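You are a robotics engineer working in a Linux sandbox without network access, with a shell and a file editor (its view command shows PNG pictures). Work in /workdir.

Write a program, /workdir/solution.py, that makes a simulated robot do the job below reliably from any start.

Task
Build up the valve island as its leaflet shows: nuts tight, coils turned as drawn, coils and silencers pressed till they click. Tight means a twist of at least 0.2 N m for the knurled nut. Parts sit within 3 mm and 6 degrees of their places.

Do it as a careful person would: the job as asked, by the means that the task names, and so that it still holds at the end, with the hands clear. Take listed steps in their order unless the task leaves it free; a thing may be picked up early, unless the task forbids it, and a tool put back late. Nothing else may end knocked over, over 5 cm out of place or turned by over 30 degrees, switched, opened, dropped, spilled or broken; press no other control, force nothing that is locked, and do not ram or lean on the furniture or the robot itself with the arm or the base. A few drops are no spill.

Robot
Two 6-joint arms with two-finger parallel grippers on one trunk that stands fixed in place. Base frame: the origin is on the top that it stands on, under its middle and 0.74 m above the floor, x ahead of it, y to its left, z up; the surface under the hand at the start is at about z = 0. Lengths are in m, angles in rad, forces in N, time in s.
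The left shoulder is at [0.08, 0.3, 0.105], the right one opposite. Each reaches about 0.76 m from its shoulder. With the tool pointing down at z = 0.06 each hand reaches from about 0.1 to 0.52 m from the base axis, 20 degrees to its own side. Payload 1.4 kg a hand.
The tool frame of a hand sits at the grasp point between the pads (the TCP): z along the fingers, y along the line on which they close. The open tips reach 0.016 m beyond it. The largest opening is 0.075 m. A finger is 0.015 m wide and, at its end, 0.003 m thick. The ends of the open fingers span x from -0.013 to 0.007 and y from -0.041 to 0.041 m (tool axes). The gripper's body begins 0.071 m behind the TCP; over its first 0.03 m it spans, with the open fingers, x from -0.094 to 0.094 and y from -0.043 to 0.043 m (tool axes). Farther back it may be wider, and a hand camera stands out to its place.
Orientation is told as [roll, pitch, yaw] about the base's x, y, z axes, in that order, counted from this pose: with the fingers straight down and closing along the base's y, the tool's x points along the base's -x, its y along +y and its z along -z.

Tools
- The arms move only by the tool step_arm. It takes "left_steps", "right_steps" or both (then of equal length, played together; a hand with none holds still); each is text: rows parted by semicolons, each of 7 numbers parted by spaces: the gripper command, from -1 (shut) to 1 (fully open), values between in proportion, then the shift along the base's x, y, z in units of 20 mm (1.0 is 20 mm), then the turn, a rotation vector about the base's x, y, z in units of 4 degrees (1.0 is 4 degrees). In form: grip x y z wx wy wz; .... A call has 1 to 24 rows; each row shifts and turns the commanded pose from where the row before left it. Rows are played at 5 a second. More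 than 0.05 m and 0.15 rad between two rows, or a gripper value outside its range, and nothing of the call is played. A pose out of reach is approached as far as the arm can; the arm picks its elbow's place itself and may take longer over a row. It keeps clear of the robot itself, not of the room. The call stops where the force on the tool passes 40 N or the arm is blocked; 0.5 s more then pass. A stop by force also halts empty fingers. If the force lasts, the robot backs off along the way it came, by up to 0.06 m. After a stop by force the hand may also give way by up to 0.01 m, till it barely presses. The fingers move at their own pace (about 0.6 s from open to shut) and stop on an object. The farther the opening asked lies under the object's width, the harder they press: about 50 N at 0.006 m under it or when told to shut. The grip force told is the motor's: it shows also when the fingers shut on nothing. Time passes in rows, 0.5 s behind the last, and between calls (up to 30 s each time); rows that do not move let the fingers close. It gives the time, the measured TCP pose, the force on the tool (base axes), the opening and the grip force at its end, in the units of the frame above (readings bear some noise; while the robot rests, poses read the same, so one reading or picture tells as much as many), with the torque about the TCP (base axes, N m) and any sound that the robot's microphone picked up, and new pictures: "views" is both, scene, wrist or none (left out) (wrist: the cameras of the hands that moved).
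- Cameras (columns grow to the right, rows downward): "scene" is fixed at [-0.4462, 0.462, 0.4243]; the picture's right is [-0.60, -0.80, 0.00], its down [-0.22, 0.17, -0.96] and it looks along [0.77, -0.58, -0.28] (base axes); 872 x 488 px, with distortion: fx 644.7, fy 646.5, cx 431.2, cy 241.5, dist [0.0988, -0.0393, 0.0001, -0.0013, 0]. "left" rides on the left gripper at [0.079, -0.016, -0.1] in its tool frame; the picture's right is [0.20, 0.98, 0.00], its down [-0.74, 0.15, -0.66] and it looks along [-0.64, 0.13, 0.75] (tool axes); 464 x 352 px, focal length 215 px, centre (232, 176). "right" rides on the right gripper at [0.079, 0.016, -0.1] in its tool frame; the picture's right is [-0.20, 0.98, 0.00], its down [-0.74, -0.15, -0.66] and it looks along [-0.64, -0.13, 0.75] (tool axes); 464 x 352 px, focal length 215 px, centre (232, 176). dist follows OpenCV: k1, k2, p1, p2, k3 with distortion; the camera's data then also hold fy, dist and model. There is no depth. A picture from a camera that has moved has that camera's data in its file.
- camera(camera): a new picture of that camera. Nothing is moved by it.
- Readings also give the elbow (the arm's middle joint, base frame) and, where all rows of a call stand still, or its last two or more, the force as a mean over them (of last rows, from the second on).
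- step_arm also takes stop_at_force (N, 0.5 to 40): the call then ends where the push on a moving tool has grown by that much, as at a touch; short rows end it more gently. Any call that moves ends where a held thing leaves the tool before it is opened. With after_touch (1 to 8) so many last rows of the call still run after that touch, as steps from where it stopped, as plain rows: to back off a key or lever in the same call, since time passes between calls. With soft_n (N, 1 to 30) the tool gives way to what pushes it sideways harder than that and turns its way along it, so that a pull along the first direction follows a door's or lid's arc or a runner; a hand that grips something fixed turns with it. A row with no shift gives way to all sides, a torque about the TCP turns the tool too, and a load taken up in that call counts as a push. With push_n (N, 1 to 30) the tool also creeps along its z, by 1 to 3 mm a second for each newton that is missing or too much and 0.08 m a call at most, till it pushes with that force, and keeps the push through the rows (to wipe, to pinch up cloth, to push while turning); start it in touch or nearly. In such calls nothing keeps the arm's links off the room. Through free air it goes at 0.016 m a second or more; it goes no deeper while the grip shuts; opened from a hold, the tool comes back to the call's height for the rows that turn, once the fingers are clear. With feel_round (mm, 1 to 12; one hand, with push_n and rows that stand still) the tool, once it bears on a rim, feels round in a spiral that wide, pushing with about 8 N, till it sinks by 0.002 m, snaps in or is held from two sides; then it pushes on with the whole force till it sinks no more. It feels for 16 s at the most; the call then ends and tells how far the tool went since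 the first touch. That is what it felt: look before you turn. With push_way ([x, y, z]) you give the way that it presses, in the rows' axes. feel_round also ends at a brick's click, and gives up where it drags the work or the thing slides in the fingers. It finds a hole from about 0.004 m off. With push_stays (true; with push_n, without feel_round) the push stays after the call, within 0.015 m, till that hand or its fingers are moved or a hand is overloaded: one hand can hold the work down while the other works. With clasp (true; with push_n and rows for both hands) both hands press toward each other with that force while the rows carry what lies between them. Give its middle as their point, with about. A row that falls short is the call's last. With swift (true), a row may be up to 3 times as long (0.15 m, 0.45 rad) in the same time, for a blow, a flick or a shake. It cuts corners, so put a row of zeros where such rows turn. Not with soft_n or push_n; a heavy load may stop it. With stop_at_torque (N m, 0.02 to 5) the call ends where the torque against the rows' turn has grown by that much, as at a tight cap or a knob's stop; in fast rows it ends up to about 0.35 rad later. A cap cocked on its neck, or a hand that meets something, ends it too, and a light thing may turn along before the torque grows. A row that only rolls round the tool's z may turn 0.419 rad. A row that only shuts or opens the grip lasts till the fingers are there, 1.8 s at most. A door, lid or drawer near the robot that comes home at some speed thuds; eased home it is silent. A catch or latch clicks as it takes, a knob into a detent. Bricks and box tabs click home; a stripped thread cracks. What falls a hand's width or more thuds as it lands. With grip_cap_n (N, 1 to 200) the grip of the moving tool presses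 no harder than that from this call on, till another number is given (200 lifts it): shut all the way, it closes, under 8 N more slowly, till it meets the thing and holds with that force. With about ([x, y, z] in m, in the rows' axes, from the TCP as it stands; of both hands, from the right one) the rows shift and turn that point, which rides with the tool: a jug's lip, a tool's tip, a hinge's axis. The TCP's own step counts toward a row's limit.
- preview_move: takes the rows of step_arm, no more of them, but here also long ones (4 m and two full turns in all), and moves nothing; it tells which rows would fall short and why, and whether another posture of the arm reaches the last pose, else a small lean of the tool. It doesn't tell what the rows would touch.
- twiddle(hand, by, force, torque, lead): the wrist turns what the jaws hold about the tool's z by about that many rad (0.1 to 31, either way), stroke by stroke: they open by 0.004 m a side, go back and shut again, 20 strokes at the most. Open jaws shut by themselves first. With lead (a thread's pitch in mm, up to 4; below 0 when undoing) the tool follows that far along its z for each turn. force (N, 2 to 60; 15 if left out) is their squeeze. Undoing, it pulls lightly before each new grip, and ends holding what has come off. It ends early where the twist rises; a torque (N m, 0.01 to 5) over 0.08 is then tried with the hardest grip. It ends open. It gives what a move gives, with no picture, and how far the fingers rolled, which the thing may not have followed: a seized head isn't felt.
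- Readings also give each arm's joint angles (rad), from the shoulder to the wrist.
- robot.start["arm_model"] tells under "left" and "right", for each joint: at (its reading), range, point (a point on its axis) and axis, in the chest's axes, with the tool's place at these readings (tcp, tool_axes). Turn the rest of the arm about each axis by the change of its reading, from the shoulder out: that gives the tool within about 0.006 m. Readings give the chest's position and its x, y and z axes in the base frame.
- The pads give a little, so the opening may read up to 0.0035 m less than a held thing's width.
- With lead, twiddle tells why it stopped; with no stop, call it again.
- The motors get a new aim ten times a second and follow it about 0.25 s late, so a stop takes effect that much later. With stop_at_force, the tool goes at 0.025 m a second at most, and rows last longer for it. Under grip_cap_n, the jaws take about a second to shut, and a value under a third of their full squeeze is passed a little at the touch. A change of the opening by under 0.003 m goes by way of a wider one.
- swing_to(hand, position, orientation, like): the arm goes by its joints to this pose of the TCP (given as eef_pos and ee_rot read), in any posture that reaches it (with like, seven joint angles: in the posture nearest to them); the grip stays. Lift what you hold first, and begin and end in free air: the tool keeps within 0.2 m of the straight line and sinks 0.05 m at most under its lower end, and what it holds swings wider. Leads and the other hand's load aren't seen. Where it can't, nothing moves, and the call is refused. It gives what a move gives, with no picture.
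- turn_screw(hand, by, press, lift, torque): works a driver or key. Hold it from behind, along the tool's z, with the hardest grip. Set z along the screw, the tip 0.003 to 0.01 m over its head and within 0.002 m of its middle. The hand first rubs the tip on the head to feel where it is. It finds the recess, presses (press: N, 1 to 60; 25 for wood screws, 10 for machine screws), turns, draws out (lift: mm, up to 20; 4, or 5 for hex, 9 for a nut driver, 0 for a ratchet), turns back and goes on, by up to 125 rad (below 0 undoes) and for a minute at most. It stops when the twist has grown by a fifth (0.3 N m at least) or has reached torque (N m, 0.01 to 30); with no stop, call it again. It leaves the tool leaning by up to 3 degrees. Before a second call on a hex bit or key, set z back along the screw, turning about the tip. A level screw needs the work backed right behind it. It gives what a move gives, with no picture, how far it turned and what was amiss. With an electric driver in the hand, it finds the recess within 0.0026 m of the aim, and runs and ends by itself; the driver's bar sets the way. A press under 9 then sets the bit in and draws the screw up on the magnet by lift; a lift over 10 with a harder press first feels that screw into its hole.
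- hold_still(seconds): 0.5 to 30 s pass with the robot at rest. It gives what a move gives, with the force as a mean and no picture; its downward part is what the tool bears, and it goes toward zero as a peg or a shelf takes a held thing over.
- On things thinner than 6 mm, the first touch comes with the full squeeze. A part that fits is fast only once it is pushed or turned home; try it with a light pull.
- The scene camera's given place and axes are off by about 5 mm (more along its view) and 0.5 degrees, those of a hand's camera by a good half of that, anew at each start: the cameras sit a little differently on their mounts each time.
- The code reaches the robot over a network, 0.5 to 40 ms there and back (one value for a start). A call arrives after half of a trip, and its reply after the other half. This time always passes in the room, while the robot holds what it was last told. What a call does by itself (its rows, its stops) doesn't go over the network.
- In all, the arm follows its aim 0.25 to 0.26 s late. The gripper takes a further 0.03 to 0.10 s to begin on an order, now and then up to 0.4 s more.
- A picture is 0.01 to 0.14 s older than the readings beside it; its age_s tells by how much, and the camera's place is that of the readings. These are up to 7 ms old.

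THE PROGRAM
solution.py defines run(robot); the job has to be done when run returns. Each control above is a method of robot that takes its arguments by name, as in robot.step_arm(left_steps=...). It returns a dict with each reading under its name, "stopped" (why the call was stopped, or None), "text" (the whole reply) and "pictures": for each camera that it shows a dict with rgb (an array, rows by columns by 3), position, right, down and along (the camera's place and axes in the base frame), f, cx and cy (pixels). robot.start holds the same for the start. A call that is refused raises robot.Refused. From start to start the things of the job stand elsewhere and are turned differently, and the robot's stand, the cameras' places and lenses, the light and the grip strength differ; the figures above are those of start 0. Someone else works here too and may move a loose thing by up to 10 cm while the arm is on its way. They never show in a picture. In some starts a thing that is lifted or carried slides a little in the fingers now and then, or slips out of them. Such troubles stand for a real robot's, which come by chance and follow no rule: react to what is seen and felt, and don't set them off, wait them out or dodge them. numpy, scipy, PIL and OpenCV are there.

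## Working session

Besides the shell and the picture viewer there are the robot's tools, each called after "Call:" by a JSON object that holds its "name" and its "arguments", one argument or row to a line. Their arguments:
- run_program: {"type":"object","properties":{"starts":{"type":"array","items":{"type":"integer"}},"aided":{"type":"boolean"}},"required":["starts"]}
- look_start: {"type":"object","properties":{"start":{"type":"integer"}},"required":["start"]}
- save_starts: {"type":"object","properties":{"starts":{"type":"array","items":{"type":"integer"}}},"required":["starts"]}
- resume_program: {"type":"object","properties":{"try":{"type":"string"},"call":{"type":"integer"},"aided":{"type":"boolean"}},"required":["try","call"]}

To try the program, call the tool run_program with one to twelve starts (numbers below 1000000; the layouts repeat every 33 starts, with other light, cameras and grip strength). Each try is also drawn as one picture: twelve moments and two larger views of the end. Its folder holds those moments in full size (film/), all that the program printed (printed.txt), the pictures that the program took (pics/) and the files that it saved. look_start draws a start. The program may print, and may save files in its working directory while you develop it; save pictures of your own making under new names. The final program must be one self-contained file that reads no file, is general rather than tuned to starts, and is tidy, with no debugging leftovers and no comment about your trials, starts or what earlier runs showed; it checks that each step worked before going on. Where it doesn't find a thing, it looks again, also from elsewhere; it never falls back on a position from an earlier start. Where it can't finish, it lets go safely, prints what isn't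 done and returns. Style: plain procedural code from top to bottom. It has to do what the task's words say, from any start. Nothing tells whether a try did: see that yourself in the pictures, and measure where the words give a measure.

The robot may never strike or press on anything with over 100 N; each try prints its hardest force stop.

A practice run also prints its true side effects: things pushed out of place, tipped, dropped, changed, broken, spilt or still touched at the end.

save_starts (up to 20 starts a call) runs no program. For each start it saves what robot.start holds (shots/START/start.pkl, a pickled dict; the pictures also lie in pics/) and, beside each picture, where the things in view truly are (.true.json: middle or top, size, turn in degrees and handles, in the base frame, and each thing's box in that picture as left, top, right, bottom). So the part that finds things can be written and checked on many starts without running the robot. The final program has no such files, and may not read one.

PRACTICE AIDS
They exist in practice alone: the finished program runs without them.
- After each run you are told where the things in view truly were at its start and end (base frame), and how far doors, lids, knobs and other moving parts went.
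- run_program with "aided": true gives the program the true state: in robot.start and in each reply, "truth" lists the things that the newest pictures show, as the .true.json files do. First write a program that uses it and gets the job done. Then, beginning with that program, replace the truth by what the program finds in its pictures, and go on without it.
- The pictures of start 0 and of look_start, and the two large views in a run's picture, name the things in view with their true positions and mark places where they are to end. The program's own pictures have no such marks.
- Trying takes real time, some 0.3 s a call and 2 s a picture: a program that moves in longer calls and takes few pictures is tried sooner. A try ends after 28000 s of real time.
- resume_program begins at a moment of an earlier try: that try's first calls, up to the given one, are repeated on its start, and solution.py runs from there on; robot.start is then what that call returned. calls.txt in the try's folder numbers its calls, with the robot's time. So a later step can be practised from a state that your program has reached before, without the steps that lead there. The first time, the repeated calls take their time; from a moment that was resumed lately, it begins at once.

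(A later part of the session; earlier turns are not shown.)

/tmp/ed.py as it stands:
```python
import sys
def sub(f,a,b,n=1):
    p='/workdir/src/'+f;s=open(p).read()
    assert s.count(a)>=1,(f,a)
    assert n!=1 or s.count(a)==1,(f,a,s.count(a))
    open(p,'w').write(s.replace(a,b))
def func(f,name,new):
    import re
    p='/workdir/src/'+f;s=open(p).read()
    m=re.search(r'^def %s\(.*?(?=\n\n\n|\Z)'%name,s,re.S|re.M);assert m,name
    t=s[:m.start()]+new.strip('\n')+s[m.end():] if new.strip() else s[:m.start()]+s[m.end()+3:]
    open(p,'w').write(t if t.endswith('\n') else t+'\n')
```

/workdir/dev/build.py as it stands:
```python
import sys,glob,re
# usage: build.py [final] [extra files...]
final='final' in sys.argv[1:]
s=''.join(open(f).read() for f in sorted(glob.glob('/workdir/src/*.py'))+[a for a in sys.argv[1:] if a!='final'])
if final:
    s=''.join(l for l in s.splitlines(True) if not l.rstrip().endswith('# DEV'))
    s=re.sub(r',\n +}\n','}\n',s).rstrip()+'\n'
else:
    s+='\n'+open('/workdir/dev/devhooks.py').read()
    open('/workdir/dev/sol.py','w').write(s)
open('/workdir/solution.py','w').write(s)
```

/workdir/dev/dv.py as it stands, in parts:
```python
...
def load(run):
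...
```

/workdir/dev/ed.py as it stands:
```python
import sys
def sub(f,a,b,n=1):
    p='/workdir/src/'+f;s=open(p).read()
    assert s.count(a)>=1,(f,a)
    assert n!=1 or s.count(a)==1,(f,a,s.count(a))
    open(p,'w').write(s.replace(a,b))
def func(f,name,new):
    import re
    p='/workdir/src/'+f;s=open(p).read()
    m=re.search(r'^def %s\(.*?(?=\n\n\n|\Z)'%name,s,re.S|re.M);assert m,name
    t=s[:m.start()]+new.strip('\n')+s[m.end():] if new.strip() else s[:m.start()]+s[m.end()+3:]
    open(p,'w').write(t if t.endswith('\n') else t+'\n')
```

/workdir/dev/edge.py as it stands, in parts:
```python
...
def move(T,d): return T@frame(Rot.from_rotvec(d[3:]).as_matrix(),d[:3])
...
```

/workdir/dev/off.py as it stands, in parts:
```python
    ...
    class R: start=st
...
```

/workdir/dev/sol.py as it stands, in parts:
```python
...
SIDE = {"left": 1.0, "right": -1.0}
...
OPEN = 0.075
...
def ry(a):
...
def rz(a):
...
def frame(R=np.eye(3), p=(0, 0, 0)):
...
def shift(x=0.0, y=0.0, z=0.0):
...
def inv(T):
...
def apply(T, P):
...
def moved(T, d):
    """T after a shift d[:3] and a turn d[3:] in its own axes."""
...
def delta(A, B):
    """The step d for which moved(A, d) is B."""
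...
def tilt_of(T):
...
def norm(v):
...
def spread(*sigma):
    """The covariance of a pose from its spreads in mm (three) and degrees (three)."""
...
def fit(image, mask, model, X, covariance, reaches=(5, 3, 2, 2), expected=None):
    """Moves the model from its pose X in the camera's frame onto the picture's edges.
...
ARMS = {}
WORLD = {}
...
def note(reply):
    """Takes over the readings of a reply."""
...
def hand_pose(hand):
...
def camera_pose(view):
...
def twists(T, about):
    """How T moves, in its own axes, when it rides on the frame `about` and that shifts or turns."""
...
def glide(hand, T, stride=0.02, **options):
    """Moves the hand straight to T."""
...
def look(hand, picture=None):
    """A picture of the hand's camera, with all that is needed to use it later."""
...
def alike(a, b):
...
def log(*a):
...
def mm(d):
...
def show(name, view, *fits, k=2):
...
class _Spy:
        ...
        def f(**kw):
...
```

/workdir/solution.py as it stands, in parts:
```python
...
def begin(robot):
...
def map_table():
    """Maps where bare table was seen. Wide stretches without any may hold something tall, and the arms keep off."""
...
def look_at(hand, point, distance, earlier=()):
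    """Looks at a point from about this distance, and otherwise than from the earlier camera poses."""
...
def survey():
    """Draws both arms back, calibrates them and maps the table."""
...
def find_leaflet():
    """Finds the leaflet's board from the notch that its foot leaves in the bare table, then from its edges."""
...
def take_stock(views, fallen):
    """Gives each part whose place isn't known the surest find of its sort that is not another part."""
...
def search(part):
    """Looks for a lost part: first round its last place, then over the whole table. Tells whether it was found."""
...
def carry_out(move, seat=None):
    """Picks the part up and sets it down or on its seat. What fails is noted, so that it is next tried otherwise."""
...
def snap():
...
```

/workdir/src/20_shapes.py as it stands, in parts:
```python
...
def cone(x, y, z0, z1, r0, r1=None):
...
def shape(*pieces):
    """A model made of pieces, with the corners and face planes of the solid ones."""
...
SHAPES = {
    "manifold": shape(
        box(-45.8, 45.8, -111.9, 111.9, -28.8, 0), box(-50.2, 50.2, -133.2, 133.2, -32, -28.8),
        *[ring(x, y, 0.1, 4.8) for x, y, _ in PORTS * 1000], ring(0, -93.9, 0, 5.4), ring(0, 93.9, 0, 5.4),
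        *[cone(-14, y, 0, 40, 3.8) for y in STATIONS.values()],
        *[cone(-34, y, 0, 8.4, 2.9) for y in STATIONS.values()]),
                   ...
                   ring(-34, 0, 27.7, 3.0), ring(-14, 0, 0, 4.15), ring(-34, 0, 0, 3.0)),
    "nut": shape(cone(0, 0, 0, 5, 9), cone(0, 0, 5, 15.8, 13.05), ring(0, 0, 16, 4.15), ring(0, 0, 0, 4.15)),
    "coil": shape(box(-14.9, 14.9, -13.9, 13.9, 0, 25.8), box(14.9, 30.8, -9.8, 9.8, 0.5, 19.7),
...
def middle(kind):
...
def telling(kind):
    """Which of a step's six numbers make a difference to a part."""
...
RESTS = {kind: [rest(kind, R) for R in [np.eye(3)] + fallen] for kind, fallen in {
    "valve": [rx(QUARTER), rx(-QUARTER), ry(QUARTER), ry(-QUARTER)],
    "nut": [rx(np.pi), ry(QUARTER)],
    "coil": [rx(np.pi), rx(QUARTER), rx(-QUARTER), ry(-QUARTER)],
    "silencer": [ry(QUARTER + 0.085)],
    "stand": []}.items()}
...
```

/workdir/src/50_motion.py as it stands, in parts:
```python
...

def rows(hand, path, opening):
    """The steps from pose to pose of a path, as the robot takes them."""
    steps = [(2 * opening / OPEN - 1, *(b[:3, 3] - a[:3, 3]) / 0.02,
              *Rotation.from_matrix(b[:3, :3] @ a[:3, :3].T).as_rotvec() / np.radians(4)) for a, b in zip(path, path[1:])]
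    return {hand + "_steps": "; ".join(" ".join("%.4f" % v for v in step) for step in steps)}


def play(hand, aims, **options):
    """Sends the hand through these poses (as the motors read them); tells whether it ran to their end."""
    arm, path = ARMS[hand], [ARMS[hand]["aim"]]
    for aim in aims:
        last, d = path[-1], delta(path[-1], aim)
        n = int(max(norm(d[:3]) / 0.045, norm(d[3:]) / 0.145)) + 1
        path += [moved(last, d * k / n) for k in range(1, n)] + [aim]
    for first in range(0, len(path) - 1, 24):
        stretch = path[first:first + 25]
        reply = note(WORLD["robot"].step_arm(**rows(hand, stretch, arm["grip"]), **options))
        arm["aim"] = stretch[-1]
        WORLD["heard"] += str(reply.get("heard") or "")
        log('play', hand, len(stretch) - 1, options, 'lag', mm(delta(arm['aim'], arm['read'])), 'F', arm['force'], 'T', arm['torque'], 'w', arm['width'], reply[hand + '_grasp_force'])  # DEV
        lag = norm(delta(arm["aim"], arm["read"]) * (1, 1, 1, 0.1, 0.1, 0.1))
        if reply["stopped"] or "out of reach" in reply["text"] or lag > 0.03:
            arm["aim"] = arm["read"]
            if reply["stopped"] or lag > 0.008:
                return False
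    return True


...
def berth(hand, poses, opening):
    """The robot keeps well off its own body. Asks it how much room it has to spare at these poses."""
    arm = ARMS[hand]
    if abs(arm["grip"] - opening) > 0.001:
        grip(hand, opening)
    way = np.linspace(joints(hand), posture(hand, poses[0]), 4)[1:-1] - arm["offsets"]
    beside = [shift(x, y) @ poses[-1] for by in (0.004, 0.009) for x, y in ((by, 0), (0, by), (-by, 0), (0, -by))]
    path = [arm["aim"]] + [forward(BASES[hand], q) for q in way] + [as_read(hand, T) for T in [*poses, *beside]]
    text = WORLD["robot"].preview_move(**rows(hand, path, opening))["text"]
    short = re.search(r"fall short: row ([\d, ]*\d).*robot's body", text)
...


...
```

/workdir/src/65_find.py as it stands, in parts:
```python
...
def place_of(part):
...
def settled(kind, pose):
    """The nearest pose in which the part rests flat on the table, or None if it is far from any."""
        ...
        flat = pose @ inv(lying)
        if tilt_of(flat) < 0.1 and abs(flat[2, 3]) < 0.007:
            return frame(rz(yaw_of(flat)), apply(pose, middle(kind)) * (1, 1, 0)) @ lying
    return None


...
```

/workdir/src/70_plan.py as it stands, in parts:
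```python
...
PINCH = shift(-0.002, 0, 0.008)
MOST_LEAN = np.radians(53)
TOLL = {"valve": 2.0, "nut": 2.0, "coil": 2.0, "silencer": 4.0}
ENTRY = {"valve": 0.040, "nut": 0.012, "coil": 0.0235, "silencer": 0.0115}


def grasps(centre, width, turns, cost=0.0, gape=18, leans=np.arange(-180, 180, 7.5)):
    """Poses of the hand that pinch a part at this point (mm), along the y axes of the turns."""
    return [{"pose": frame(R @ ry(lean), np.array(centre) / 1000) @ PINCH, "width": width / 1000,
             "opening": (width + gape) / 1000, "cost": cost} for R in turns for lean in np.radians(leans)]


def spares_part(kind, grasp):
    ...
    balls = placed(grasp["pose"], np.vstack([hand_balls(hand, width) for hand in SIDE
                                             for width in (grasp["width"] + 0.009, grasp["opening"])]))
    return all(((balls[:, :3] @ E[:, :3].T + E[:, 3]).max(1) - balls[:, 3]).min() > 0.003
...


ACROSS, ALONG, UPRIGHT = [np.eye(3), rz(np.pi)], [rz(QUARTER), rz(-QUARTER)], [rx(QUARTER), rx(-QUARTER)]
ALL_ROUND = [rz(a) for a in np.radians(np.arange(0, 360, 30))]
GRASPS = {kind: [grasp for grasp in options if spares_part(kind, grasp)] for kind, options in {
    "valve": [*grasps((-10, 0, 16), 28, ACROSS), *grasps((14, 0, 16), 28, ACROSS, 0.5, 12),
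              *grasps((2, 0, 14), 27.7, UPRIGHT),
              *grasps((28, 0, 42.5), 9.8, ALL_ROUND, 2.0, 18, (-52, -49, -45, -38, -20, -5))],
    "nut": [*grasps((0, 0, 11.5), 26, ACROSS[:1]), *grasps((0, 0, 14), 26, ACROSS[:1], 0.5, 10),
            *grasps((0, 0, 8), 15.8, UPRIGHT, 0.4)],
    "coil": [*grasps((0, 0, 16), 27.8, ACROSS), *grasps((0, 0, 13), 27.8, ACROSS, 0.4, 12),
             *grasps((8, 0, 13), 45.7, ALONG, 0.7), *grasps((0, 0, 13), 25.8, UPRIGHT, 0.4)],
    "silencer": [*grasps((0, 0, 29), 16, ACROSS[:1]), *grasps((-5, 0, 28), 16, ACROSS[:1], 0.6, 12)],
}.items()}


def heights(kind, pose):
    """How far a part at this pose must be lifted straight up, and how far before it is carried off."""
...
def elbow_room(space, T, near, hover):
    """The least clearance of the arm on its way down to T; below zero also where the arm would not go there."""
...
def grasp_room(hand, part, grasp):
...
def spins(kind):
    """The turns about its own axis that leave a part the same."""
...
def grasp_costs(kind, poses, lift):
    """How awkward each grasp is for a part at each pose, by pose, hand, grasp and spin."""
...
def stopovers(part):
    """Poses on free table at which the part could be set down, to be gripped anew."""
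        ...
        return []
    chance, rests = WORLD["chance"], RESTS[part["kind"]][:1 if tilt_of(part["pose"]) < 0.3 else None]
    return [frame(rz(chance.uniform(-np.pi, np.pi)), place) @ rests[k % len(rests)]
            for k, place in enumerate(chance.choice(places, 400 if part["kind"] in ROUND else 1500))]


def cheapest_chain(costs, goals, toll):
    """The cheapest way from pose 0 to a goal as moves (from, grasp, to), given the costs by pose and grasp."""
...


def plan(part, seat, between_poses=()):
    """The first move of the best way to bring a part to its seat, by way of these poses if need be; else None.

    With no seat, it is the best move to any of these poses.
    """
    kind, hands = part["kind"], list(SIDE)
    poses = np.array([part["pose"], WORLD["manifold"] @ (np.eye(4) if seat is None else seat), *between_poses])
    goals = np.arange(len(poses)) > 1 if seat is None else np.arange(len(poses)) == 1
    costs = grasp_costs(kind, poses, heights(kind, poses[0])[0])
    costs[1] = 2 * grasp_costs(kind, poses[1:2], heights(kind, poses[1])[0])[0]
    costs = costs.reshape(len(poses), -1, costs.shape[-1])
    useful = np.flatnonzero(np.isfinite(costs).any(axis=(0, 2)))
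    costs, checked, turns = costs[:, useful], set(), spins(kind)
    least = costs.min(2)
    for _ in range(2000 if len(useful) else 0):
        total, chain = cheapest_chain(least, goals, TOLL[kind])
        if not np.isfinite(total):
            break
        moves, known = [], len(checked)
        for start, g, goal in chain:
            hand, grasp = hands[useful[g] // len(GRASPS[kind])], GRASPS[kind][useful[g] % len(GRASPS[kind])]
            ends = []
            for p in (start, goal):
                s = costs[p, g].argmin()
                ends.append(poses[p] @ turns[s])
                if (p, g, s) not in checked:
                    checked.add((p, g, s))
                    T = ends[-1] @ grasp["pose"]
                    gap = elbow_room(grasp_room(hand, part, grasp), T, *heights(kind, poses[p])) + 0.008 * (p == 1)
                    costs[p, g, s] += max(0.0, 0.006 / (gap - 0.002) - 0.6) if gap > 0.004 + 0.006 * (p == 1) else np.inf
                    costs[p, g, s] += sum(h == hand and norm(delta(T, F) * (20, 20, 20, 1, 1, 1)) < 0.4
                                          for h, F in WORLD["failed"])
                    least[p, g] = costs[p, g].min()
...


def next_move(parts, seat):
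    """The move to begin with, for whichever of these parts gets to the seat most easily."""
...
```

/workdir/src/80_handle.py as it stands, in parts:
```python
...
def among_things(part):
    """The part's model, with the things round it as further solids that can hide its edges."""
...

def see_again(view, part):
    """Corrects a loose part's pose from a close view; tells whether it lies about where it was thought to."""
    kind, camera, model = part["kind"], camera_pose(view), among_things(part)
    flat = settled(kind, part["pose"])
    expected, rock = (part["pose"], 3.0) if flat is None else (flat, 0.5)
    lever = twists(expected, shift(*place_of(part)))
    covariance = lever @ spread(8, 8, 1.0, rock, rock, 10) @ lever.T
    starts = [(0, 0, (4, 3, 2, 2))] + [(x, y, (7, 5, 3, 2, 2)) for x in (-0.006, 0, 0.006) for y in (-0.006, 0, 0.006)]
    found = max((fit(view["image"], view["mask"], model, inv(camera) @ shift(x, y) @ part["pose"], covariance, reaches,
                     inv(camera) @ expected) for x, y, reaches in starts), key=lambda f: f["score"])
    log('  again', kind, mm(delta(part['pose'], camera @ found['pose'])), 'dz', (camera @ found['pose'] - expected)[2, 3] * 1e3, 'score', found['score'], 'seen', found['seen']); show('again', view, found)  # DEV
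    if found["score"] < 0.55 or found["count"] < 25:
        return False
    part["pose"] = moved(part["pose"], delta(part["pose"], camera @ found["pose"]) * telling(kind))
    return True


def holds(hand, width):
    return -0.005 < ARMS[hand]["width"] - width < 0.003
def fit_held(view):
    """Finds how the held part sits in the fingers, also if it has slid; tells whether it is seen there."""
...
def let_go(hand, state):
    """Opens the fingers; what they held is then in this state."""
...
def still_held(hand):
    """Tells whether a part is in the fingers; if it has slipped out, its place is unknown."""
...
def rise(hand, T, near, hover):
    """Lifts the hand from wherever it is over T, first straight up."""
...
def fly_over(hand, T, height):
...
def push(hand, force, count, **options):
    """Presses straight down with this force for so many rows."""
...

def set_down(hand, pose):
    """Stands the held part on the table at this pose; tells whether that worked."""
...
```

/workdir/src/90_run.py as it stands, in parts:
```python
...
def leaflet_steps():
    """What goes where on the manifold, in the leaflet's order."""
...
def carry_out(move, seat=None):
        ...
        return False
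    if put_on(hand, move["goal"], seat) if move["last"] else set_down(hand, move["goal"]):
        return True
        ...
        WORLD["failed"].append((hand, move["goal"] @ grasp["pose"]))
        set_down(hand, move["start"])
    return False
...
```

View /tmp/m.png

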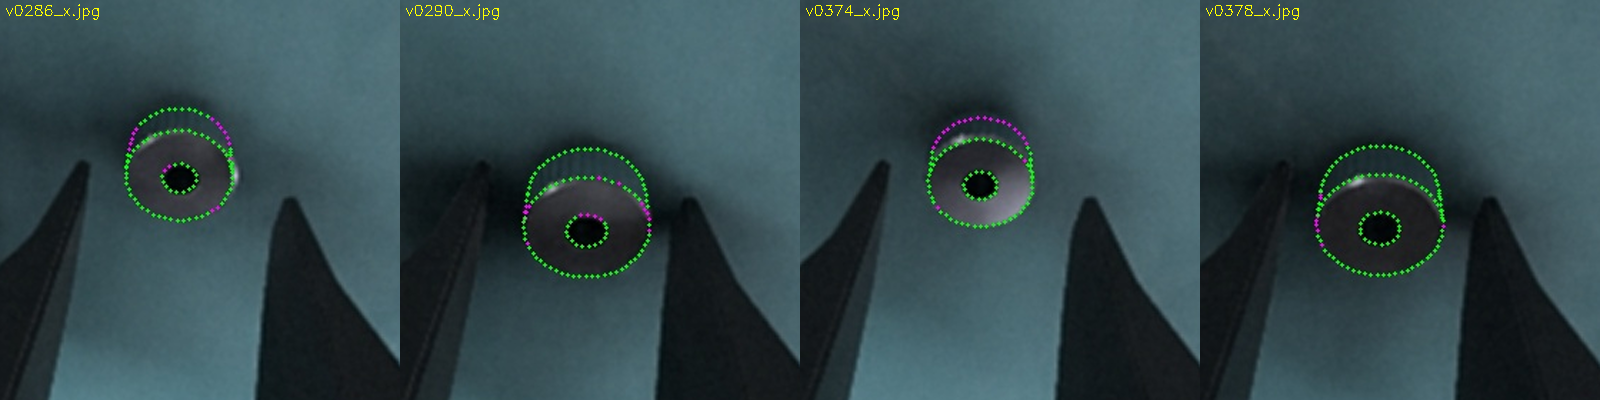

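```bash
cd /workdir/dev && cat > /tmp/e.py <<'E'
from ed import *
sub('20_shapes.py','cone(0, 0, 0, 5, 9), cone(0, 0, 5, 15.8, 13.05)','cone(0, 0, 0, 4.6, 7.4), cone(0, 0, 4.6, 15.8, 13.05)')
func('50_motion.py','rows','''
def rows(hand, path, opening):
    """The steps along a path, rounded as the robot takes them, and the pose that they lead to."""
    at, steps = path[0], []
    for T in path[1:]:
        step = np.round((T - at)[:3, 3] / 0.02, 2)
        turn = np.round(Rotation.from_matrix(T[:3, :3] @ at[:3, :3].T).as_rotvec(degrees=True) / 4, 2)
        at = frame(Rotation.from_rotvec(4 * turn, degrees=True).as_matrix() @ at[:3, :3], at[:3, 3] + 0.02 * step)
        steps.append(" ".join("%.2f" % v for v in (2 * opening / OPEN - 1, *step, *turn)))
    return {hand + "_steps": "; ".join(steps)}, at
''')
sub('50_motion.py','''    for first in range(0, len(path) - 1, 24):
        stretch = path[first:first + 25]
        reply = note(WORLD["robot"].step_arm(**rows(hand, stretch, arm["grip"]), **options))
        arm["aim"] = stretch[-1]
''','''    for first in range(1, len(path), 24):
        steps, end = rows(hand, [arm["aim"]] + path[first:first + 24], arm["grip"])
        reply = note(WORLD["robot"].step_arm(**steps, **options))
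        arm["aim"] = end
''')
sub('50_motion.py',"len(stretch) - 1, options","len(path[first:first + 24]), options")
sub('50_motion.py','preview_move(**rows(hand, path, opening))','preview_move(**rows(hand, path, opening)[0])')
sub('65_find.py','abs(flat[2, 3]) < 0.007','abs(flat[2, 3]) < 0.01')
func('80_handle.py','see_again','''
def see_again(view, part):
    """Corrects a loose part's pose from a close view; tells whether it lies about where it was thought to."""
    kind, camera, model = part["kind"], camera_pose(view), among_things(part)
    flat, ray = settled(kind, part["pose"]), place_of(part) - camera[:3, 3]
    expected, rock = (part["pose"], 3.0) if flat is None else (flat, 0.5)
    lever = twists(expected, shift(*place_of(part)))
    covariance = lever @ spread(8, 8, 3, rock, rock, 10) @ lever.T
    starts = [(shift(*(by * ray)), (4, 3, 2, 2)) for by in (0, -0.03, 0.03)]
    starts += [(shift(x, y), (7, 5, 3, 2, 2)) for x in (-0.006, 0, 0.006) for y in (-0.006, 0, 0.006)]
    found = max((fit(view["image"], view["mask"], model, inv(camera) @ start @ part["pose"], covariance, reaches,
                     inv(camera) @ expected) for start, reaches in starts), key=lambda f: f["score"])
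    log('  again', kind, mm(delta(part['pose'], camera @ found['pose'])), 'dz', (camera @ found['pose'] - expected)[2, 3] * 1e3, 'score', found['score'], 'seen', found['seen']); show('again', view, found)  # DEV
    if found["score"] < 0.55 or found["count"] < 25:
        return False
    part["pose"] = moved(part["pose"], delta(part["pose"], camera @ found["pose"]) * telling(kind))
    return True
''')
E
PYTHONPATH=. python3 /tmp/e.py; cd ..; python3 dev/build.py; cat dev/t8.py | head -20; python3 - <<'E'
import pickle
st,L,A,W,S=pickle.load(open('/workdir/runs/018_start15/log.pkl','rb'))
for n,name,kw,r in L:
    if n==558: print([t for t in r['truth'] if t['tilt']>20])
print(sorted(S))
E
```

```text
from off import *
from t3 import truth
np.set_printoptions(precision=3, suppress=True, linewidth=200)
def truth_pose(t):
    k=t['name'].split()[-1]
    return frame(rz(np.radians(t['yaw']+90)),t['centre'][:2]+[0])@shift(-0.008 if k=='coil' else 0)
if __name__=='__main__':
  import collections
  S=collections.defaultdict(list)
  for run in ['010_start0','011_start7','011_start8','011_start13','011_start16','011_start6']:
    s=int(run.split('start')[1]);st,V=runviews(run);T=truth(s)
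    print(run,[ (t['centre'],t['size'],t['yaw'],t['tilt']) for t in T if t['name']=='leaflet'],len(T),{t['name'] for t in T})
    for t in T:
        k=t['name'].split()[-1]
        if k not in SHAPES: continue
        for v in V.values():
            X=inv(camera_pose(v))@truth_pose(t)
            if norm(X[:3,3])>0.3 or X[2,3]<.05: continue
            m=paint(np.zeros(SIZE,np.uint8),SHAPES[k]['solids'],X);m=(cv2.erode(m,np.ones((5,5),np.uint8))>0)&(v['mask']==0)
            if m.sum()>30: S[t['name']].append(np.c_[v['tone'][m],np.log(v['light'][m]+.01)][::max(1,m.sum()//100)])
[{'name': 'solenoid coil', 'centre': [0.411, -0.352, 0.014], 'size': [0.028, 0.046, 0.026], 'yaw': -25.0, 'tilt': 90, 'foot_top_z': [0.0, 0.028]}]
[99, 120, 131, 159, 173, 196, 230, 329, 433, 542, 566, 609, 626]
```

```bash
cd /workdir/dev && cat > /tmp/e.py <<'E'
from ed import *
sub('70_plan.py','MOST_LEAN = np.radians(53)','MOST_LEAN = np.radians(61)')
func('70_plan.py','grasps','''
def grasps(centre, width, turns, cost=0.0, gape=18, leans=np.arange(-180, 180, 7.5)):
    """Poses of the hand that pinch a part at this point (mm), along the y axes of the turns."""
    return [{"pose": frame(R @ ry(lean), np.array(centre) / 1000) @ PINCH, "width": width / 1000,
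             "opening": (width + gape) / 1000, "cost": cost} for R in turns for lean in np.radians(leans)]
''')
sub('70_plan.py','''              *grasps((2, 0, 14), 27.7, UPRIGHT),
              *grasps((28, 0, 42.5), 9.8, ALL_ROUND, 2.0, 18, (-52, -49, -45, -38, -20, -5))],''','''              *grasps((2, 0, 14), 27.7, UPRIGHT), *grasps((28, 0, 42.5), 9.8, ALONG, 1.5),
              *grasps((28, 0, 42.5), 9.8, ALL_ROUND, 2.0, 18, (-45, -20, -5))],''')
func('70_plan.py','cheapest_chain','''
def tipping_costs(kind):
    """A part may be let go a little aslant and tip onto its face. What it costs to so end one grasp as another."""
    pinches = np.array([grasp["pose"] @ inv(PINCH) for grasp in GRASPS[kind]])
    apart = norm(np.moveaxis(pinches[:, None] - pinches, -2, -1))
    allowed = (apart[..., 1] + apart[..., 3] < 1e-6) & (apart[..., 2] < MOST_TIP[kind])
    return np.where(np.kron(np.eye(2), allowed), np.tile(0.5 * apart[..., 2] + 4 * apart[..., 2] ** 2, (2, 2)), np.inf)


def cheapest_chain(costs, tipping, goals, toll):
    """The cheapest way from pose 0 to a goal, given the costs by pose and grasp. Pose 1 is the seat.

    Each move is told as the pose and grasp with which it begins and those with which it ends.
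    """
    to_go, choices, every = np.where(goals, 0, np.inf).astype(np.float32), [], np.arange(costs.shape[1])
    for _ in range(4):
        onward = costs + to_go[:, None]
        at_seat, onward[1] = onward[1].copy(), np.inf
        on_table = tipping + onward.min(0)
        seated, release = at_seat <= on_table.min(1), on_table.argmin(1)
        total = costs + np.minimum(at_seat, on_table.min(1)) + toll
        choices.append((total.argmin(1), np.where(seated, 1, onward.argmin(0)[release]), np.where(seated, every, release)))
        to_go = np.minimum(to_go, total.min(1))
    chain, at = [], 0
    for grasp_at, goal_of, release_of in reversed(choices):
        if not goals[at]:
            g = grasp_at[at]
            chain.append(((at, g), (goal_of[g], release_of[g])))
            at = goal_of[g]
    return to_go[0], chain
''')
sub('70_plan.py','ENTRY = {','MOST_TIP = {"valve": 0.4, "nut": 0.27, "coil": 0.4, "silencer": 0.01}\nENTRY = {')
sub('70_plan.py','''    chance, rests = WORLD["chance"], RESTS[part["kind"]][:1 if tilt_of(part["pose"]) < 0.3 else None]
''','''    chance, rests = WORLD["chance"], RESTS[part["kind"]][:1 if tilt_of(part["pose"]) < 0.3 else None]
    rests = [lying for lying in rests if apply(lying, middle(part["kind"]))[2] < 0.03]
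''')
func('70_plan.py','plan','''
def plan(part, seat, between_poses=()):
    """The first move of the best way to bring a part to its seat, by way of these poses if need be; else None.

    With no seat, it is the best move to any of these poses.
    """
    kind, turns = part["kind"], spins(part["kind"])
    poses = np.array([part["pose"], WORLD["manifold"] @ (np.eye(4) if seat is None else seat), *between_poses])
    goals = np.arange(len(poses)) > 1 if seat is None else np.arange(len(poses)) == 1
    costs = grasp_costs(kind, poses, heights(kind, poses[0])[0])
    costs[1] = 2 * grasp_costs(kind, poses[1:2], heights(kind, poses[1])[0])[0]
    costs = costs.reshape(len(poses), -1, len(turns))
    useful = np.isfinite(costs).any(axis=(0, 2))
    options = list(itertools.compress(itertools.product(SIDE, GRASPS[kind]), useful))
    costs, tipping, checked = costs[:, useful], tipping_costs(kind)[np.ix_(useful, useful)].astype(np.float32), set()
    least = costs.min(2)
    for _ in range(2000 if options else 0):
        total, chain = cheapest_chain(least, tipping, goals, TOLL[kind])
        if not np.isfinite(total):
            break
        ends = [(p, g, costs[p, g].argmin()) for move in chain for p, g in move]
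        if checked.issuperset(ends):
            (_, g, s), (p, release, t) = ends[:2]
            (hand, grasp), goal = options[g], poses[p] @ turns[t]
            return {"part": part, "hand": hand, "grasp": grasp, "start": poses[0] @ turns[s], "rest": goal,
                    "goal": goal @ options[release][1]["pose"] @ inv(grasp["pose"]), "last": p == 1, "cost": total}
        for p, g, s in set(ends) - checked:
            costs[p, g, s] += cramp(part, poses[p] @ turns[s], *options[g], at_seat=p == 1)
            least[p, g] = costs[p, g].min()
        checked.update(ends)
    return None
''')
sub('70_plan.py','def plan(','''def cramp(part, pose, hand, grasp, at_seat):
    """What it costs that the hand has little room for this grasp, or has failed with one like it."""
    T = pose @ grasp["pose"]
    gap = elbow_room(grasp_room(hand, part, grasp), T, *heights(part["kind"], pose)) + 0.008 * at_seat
    failures = sum(h == hand and norm(delta(T, F) * (20, 20, 20, 1, 1, 1)) < 0.4 for h, F in WORLD["failed"])
    return failures + max(0.0, 0.006 / (gap - 0.002) - 0.6) if gap > 0.004 + 0.006 * at_seat else np.inf


def plan(''')
func('80_handle.py','set_down','''
def set_down(hand, pose, lying):
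    """Lowers the held part onto the table at this pose, after which it lies so; tells whether that worked."""
    part = ARMS[hand]["held"]
    near, hover = heights(part["kind"], pose)
    pose = shift(z=lowest(part["kind"], lying) - lowest(part["kind"], pose)) @ pose
    arrived = fly_over(hand, pose @ inv(part["in_hand"]), hover)
    if not still_held(hand) or not arrived:
        return False
    fit_held(look(hand))
    T = pose @ inv(part["in_hand"])
    if glide(hand, shift(z=near) @ T, 0.01) and glide(hand, shift(z=0.002) @ T, 0.005, stop_at_force=14):
        push(hand, 4, 6)
    log('  down', mm(delta(T, hand_pose(hand))), ARMS[hand]['force'])  # DEV
    if still_held(hand) and hand_pose(hand)[2, 3] < T[2, 3] + 0.012:
        let_go(hand, "loose")
        part["pose"] = lying
    rise(hand, T, near, hover)
    still_held(hand)
    return part["state"] == "loose"
''')
func('20_shapes.py','rest','''
def lowest(kind, pose):
    return apply(pose, np.vstack(SHAPES[kind]["solids"]))[:, 2].min()


def rest(kind, R):
    """The pose of a part that lies on the table at the origin, turned by R."""
    x, y, _ = R @ middle(kind)
    return frame(R, (-x, -y, -lowest(kind, frame(R))))
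''')
sub('90_run.py','set_down(hand, move["goal"]):','set_down(hand, move["goal"], move["rest"]):')
sub('90_run.py','set_down(hand, move["start"])','set_down(hand, move["start"], move["start"])')
E
PYTHONPATH=. python3 /tmp/e.py; cd ..; python3 dev/build.py; cd dev; cat > t21.py <<'E'
from off import *
import time,sys
sol.berth=lambda *a:1.0
def load(run,n):
    A,W=pickle.loads(pickle.load(open(f'/workdir/runs/{run}/log.pkl','rb'))[4][n])
    ARMS.update(A);WORLD.update(W);WORLD['views']=[]
if __name__=='__main__':
  rng=np.random.default_rng(1)
  for kind,n,k in (('valve',173,2),('nut',433,5),('coil',626,8),('silencer',626,9)):
    if len(sys.argv)>1 and kind not in sys.argv: continue
    for r,lying in enumerate(RESTS[kind]):
        if r==0: continue
        for trial in range(4):
            load('018_start15',n);step=leaflet_steps()[k]
            part=[p for p in WORLD['parts'] if alike(p,step) and p['state']=='loose'][0]
            place=[T for T in stopovers(dict(part,pose=np.eye(4))) if T[0,3]<.45][rng.integers(100)][:2,3]
            part['pose']=frame(rz(rng.uniform(0,6.28)),(*place,0))@lying;out=[]
            for _ in range(5):
                t0=time.time();m=next_move([part],step['seat'])
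                if m is None: out.append('NONE t%.0f'%(time.time()-t0));break
                ln=lambda P:np.degrees(np.arcsin(-(P@m['grasp']['pose'])[2,0]))
                out.append('%s c%.1f w%.0f %.0f>%.0f tip%.0f t%.0f'%(m['hand'][0],m['cost'],m['grasp']['width']*1e3,ln(m['start']),ln(m['goal']),np.degrees(norm(delta(m['goal'],m['rest'])[3:])),time.time()-t0))
                part['pose']=m['rest']
                if m['last']: break
            print(kind,r,(place*1e3).round(),' | '.join(out),flush=True)
E
(python3 t21.py valve nut > /tmp/a.txt 2>&1 &  python3 t21.py coil silencer > /tmp/b.txt 2>&1; wait); cat /tmp/a.txt /tmp/b.txt
```

```text
valve 1 [250. 170.] l c10.0 w10 38>-38 tip15 t2 | r c2.4 w28 -7>-7 tip0 t0
valve 1 [170. 170.] r c9.9 w10 38>-38 tip15 t1 | r c2.3 w28 -0>-0 tip0 t0
valve 1 [200. 320.] l c10.1 w10 30>-38 tip22 t1 | r c2.4 w28 -7>-7 tip0 t0
valve 1 [250. 200.] l c10.0 w10 38>-38 tip15 t1 | r c2.4 w28 -7>-7 tip0 t0
valve 2 [260. 430.] l c12.0 w28 0>0 tip0 t1 | r c9.8 w10 38>-38 tip15 t1 | r c2.3 w28 -0>-0 tip0 t0
valve 2 [200. 320.] l c10.0 w10 38>-38 tip15 t1 | r c2.3 w28 -0>-0 tip0 t0
valve 2 [350. 380.] l c10.5 w10 15>-53 tip22 t1 | r c2.3 w28 -0>-0 tip0 t0
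valve 2 [280. 400.] l c9.9 w10 38>-38 tip15 t1 | r c2.3 w28 -0>-0 tip0 t0
valve 3 [ 300. -460.] r c7.7 w28 22>-45 tip22 t1 | r c2.3 w28 -0>-0 tip0 t0
valve 3 [380. 360.] l c6.4 w28 -53>38 tip0 t2
valve 3 [330. 410.] l c14.5 w28 -38>38 tip15 t2 | r c9.8 w10 38>-38 tip15 t2 | r c2.3 w28 -0>-0 tip0 t0
valve 3 [ 230. -480.] r c6.9 w28 -38>38 tip15 t1 | r c2.3 w28 -0>-0 tip0 t0
valve 4 [210. 460.] l c7.0 w28 -38>38 tip15 t1 | r c2.4 w28 -7>-7 tip0 t0
valve 4 [240. 320.] l c7.0 w28 38>-38 tip15 t1 | r c2.3 w28 -0>-0 tip0 t0
valve 4 [300. 200.] l c7.4 w28 22>-45 tip22 t1 | r c2.3 w28 -0>-0 tip0 t0
valve 4 [170. 470.] l c14.9 w28 45>-30 tip15 t2 | r c9.9 w10 38>-38 tip15 t1 | r c2.3 w28 -0>-0 tip0 t0
nut 1 [270. 240.] NONE t4
nut 1 [ 360. -330.] NONE t4
nut 1 [260.  80.] NONE t3
nut 1 [280. 310.] NONE t5
nut 2 [ 340. -390.] r c8.8 w26 -8>-8 tip0 t5 | l c6.7 w26 -45>45 tip0 t2
nut 2 [320. 260.] l c6.7 w26 -45>45 tip0 t3
nut 2 [330. 270.] l c6.7 w26 -45>45 tip0 t2
nut 2 [180. 180.] r c6.7 w26 -45>45 tip0 t4
coil 1 [ 332. -299.] r c12.6 w28 23>-45 tip22 t1 | l c7.0 w28 30>-45 tip15 t1 | r c2.3 w28 -0>-0 tip0 t0
coil 1 [246. 264.] l c12.3 w28 38>-38 tip15 t1 | r c6.9 w28 -38>38 tip15 t1 | r c2.3 w28 -0>-0 tip0 t0
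coil 1 [255. 464.] l c14.3 w46 -38>38 tip15 t1 | r c8.3 w46 -38>38 tip15 t1 | r c2.3 w28 -0>-0 tip0 t0
coil 1 [259. 458.] l c14.3 w46 -38>38 tip15 t1 | r c8.3 w46 -38>38 tip15 t1 | r c2.3 w28 -0>-0 tip0 t0
coil 2 [272. 327.] l c8.4 w46 30>-38 tip22 t1 | r c2.3 w28 -0>-0 tip0 t0
coil 2 [255. 464.] l c11.9 w26 -23>-15 tip7 t2 | l c8.3 w46 38>-38 tip15 t1 | r c2.3 w28 -0>-0 tip0 t0
coil 2 [217. 284.] l c11.2 w26 -0>-0 tip0 t1 | r c8.3 w46 -38>38 tip15 t1 | r c2.3 w28 -0>-0 tip0 t0
coil 2 [322. 231.] l c8.3 w46 38>-38 tip15 t1 | r c2.3 w28 -0>-0 tip0 t0
coil 3 [247. 217.] l c8.5 w46 30>-38 tip22 t1 | r c2.3 w28 -0>-0 tip0 t0
coil 3 [278.  88.] r c8.3 w46 -38>38 tip15 t1 | r c2.3 w28 -0>-0 tip0 t0
coil 3 [205. 306.] l c8.6 w46 -30>38 tip22 t1 | r c2.3 w28 -0>-0 tip0 t0
coil 3 [186.  16.] r c8.3 w46 -38>38 tip15 t1 | r c2.3 w28 -0>-0 tip0 t0
coil 4 [203. 224.] l c7.0 w28 38>-38 tip15 t1 | r c2.4 w28 -7>-7 tip0 t0
coil 4 [355. 226.] l c6.9 w28 38>-38 tip15 t2 | r c2.4 w28 -7>-7 tip0 t0
coil 4 [277. 163.] l c7.2 w28 22>-45 tip22 t4 | r c2.4 w28 -7>-7 tip0 t1
coil 4 [278. 117.] l c6.9 w28 -38>38 tip15 t4 | r c2.3 w28 -0>-0 tip0 t0
silencer 1 [ 220. -450.] NONE t3
silencer 1 [440. -90.] NONE t3
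silencer 1 [220. 330.] NONE t3
silencer 1 [280. 330.] NONE t3
```

```bash
cd /workdir/dev && cat > t22.py <<'E'
from t21 import *
load('018_start15',626);kind='silencer'
part=[p for p in WORLD['parts'] if p['kind']==kind][0]
print(WORLD['manifold'][:3,3])
P=np.array([frame(rz(y),(.25,.3,0))@RESTS[kind][1] for y in np.arange(0,6.2,.5)])
c=grasp_costs(kind,P,.025).min(axis=(0,1,3))
for k in (9,10):
  S=WORLD['manifold']@leaflet_steps()[k]['seat'];cs=grasp_costs(kind,S[None],.02)[0]
  for g,gr in enumerate(GRASPS[kind]):
    a=np.degrees(np.arctan2(gr['pose'][0,2],gr['pose'][2,2]))
    if 35<abs(a)<75:
        ok=[(h,s*10,round(elbow_room(grasp_room(list(SIDE)[h],part,gr),S@spins(kind)[s]@gr['pose'],*heights(kind,S))*1e3)) for h,s in np.argwhere(np.isfinite(cs[:,g]))]
        print(k,gr['cost'],round(a),'pick',c[g].round(1),'seat',len(ok),max([o[2] for o in ok],default=None))
E
python3 t22.py
```

```text
[ 0.2925 -0.1211  0.032 ]
9 0.0 -68 pick inf seat 0 None
9 0.0 -60 pick inf seat 34 6
9 0.0 -53 pick inf seat 35 6
9 0.0 -45 pick inf seat 37 6
9 0.0 -38 pick inf seat 40 6
9 0.0 38 pick inf seat 22 5
9 0.0 45 pick inf seat 18 5
9 0.0 53 pick inf seat 18 5
9 0.0 60 pick inf seat 16 0
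9 0.0 68 pick inf seat 0 None
9 0.6 -53 pick inf seat 35 5
9 0.6 -45 pick inf seat 37 5
9 0.6 -38 pick inf seat 39 5
9 0.6 38 pick inf seat 22 4
9 0.6 45 pick inf seat 18 4
9 0.6 53 pick inf seat 18 4
9 0.6 60 pick inf seat 0 None
9 0.6 68 pick inf seat 0 None
10 0.0 -68 pick inf seat 0 None
10 0.0 -60 pick inf seat 26 6
10 0.0 -53 pick inf seat 28 6
10 0.0 -45 pick inf seat 29 6
10 0.0 -38 pick inf seat 29 6
10 0.0 38 pick inf seat 20 5
10 0.0 45 pick inf seat 18 5
10 0.0 53 pick inf seat 16 5
10 0.0 60 pick inf seat 14 4
10 0.0 68 pick inf seat 0 None
10 0.6 -53 pick inf seat 27 5
10 0.6 -45 pick inf seat 29 5
10 0.6 -38 pick inf seat 29 5
10 0.6 38 pick inf seat 20 4
10 0.6 45 pick inf seat 18 4
10 0.6 53 pick inf seat 16 4
10 0.6 60 pick inf seat 0 None
10 0.6 68 pick inf seat 0 None
```

```bash
cd /workdir/dev && cat > /tmp/e.py <<'E'
from ed import *
sub('70_plan.py','grasp["width"] + 0.009','grasp["width"] + 0.01')
sub('70_plan.py','''    "silencer": [*grasps((0, 0, 29), 16, ACROSS[:1]), *grasps((-5, 0, 28), 16, ACROSS[:1], 0.6, 12)],
''','''    "silencer": [*grasps((0, 0, 29), 16, ACROSS[:1]),
                 *[grasp for x in (-5, 5) for grasp in grasps((x, 0, 30), 16, ACROSS[:1], 0.6, 12, range(-125, 130, 5))]],
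''')
sub('70_plan.py','''            *grasps((0, 0, 8), 15.8, UPRIGHT, 0.4)],''','''            *grasps((0, 0, 7), 26, ACROSS[:1], 0.2), *grasps((0, 0, 3), 26, ACROSS[:1], 0.4),
            *grasps((0, 0, 8), 15.8, UPRIGHT, 0.4)],''')
E
PYTHONPATH=. python3 /tmp/e.py; cd ..; python3 dev/build.py; cd dev; (python3 t21.py nut > /tmp/a.txt 2>&1 &  python3 t21.py silencer > /tmp/b.txt 2>&1; wait); cat /tmp/a.txt /tmp/b.txt
```

```text
nut 1 [270. 200.] l c12.1 w26 -38>38 tip15 t6 | r c6.7 w26 -45>45 tip0 t7
nut 1 [320. 260.] l c12.1 w26 -38>38 tip15 t3 | r c6.7 w26 -45>45 tip0 t4
nut 1 [260. 320.] l c12.1 w26 -38>38 tip15 t4 | r c6.7 w26 -45>45 tip0 t5
nut 1 [150. 400.] l c12.1 w26 38>-38 tip15 t4 | r c6.7 w26 -45>45 tip0 t3
nut 2 [280. 310.] l c6.7 w26 -45>45 tip0 t3
nut 2 [260. 320.] l c8.8 w26 -0>-0 tip0 t3 | l c6.6 w26 -45>45 tip0 t2
nut 2 [ 420. -290.] r c6.9 w26 -45>45 tip0 t4
nut 2 [310. 350.] l c6.7 w26 -45>45 tip0 t4
silencer 1 [ 340. -300.] r c16.3 w16 -0>-0 tip0 t6 | l c11.0 w16 -45>50 tip0 t6
silencer 1 [240. 270.] l c11.5 w16 40>-55 tip0 t3
silencer 1 [250. 470.] l c17.0 w16 20>20 tip0 t4 | r c11.0 w16 -45>50 tip0 t5
silencer 1 [260. 450.] l c16.3 w16 0>0 tip0 t5 | r c11.0 w16 -45>50 tip0 t5
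```

```bash
cd /workdir && cat > dev/inject.py <<'E'


# development only: lets a carried part go, to exercise the recovery
_DROP = {"left": 99, "chance": 1.0, "island": 1.0}
_play, _pick = play, pick
def pick(hand, part, grasp):
    part.pop("doom", None)
    ok = _pick(hand, part, grasp)
    rng = _DROP.setdefault("rng", np.random.default_rng(int(abs(ARMS["left"]["offsets"][3]) * 1e9)))
    if ok and _DROP["left"] > 0 and rng.uniform() < _DROP["chance"] and part["kind"] in _DROP.get("kinds", part["kind"]):
        u = rng.uniform()
        part["doom"] = ("way", rng.uniform()) if rng.uniform() > _DROP["island"] else ("end", rng.integers(1, 5)) if u < 0.6 else ("seat", rng.integers(0, 2))
    return ok
def play(hand, aims, **options):
    arm = ARMS[hand]; part = arm["held"]
    if not part or not part.get("doom") or options:
        return _play(hand, aims, **options)
    mode, x = part["doom"]
    if mode == "seat" and (len(aims) > 4 or x > 0):
        part["doom"] = (mode, x - (len(aims) <= 4))
        return _play(hand, aims)
    k = int(x * len(aims)) if mode == "way" else max(0, len(aims) - x - 1) if mode == "end" else 0
    part["doom"] = None; _DROP["left"] -= 1
    if k > 12:
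        _play(hand, aims[:k - 12]); aims = aims[k - 12:]; k = 12
    aims = (list(aims) + [aims[-1]] * 3)[:k + 3]
    steps, end = rows(hand, [arm["aim"]] + aims + [aims[-1]] * 4, 0.0)
    R = [r.split() for r in steps[hand + "_steps"].split(";")]
    for r in R[k:k + 3]: r[0] = "%.2f" % (2 * (arm["width"] + 0.009) / OPEN - 1)
    note(WORLD["robot"].step_arm(**{hand + "_steps": "; ".join(" ".join(r) for r in R)}))
    arm["aim"] = end
    log('  NOTE INJECTED', part["kind"], mode, x, arm["width"])
    return False
E
cat > dev/exp11.py <<'E'


def run(robot):
    begin(robot)
    steps = leaflet_steps()
    WORLD["parts"] = [{"kind": step["kind"], "colour": step["colour"], "state": "lost", "pose": None}
                      for step in steps + [{"kind": "stand", "colour": "grey"}]]
    survey(); find_leaflet(); map_table(); take_stock(WORLD["views"], False)
    rng = np.random.default_rng(int(abs(ARMS["left"]["offsets"][4]) * 1e9))
    for i, step in enumerate(steps):
        _DROP["chance"] = CH(i, rng)
        if _DROP["chance"] is None: break
        for _ in range(4):
            move = next_move([p for p in WORLD["parts"] if alike(p, step) and p["state"] == "loose"], step["seat"])
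            if move is None: break
            c = _DROP["chance"]; _DROP["chance"] = c * move["last"]
            carry_out(move, step["seat"]); _DROP["chance"] = c
            part = move["part"]
            if part["state"] == "lost" and norm((place_of(part) - WORLD["manifold"][:3, 3])[:2]) < 0.14 and place_of(part)[2] > 0.04:
                views = []
                for k in range(4):
                    views += filter(None, [look_at(move["hand"], place_of(part) * (1, 1, 0) + (0, 0, 0.05), 0.2, [camera_pose(v) for v in views])])
                    log('DATA', k); 
                snap(); log('NOTE SAMPLE', part["kind"], WORLD["parts"].index(part) if 0 else [j for j, p in enumerate(WORLD["parts"]) if p is part][0])
                part["state"] = "gone"
            elif part["state"] == "lost": search(part)
            if part["state"] in ("gone", "placed"): break
E
echo 'CH = lambda i, rng: 0.0 if i < 3 else 1.0' > /tmp/chN.py; python3 dev/build.py dev/inject.py dev/exp11.py /tmp/chN.py; python3 -c "import ast;ast.parse(open('/workdir/solution.py').read())"
```

```text
(no output)
```

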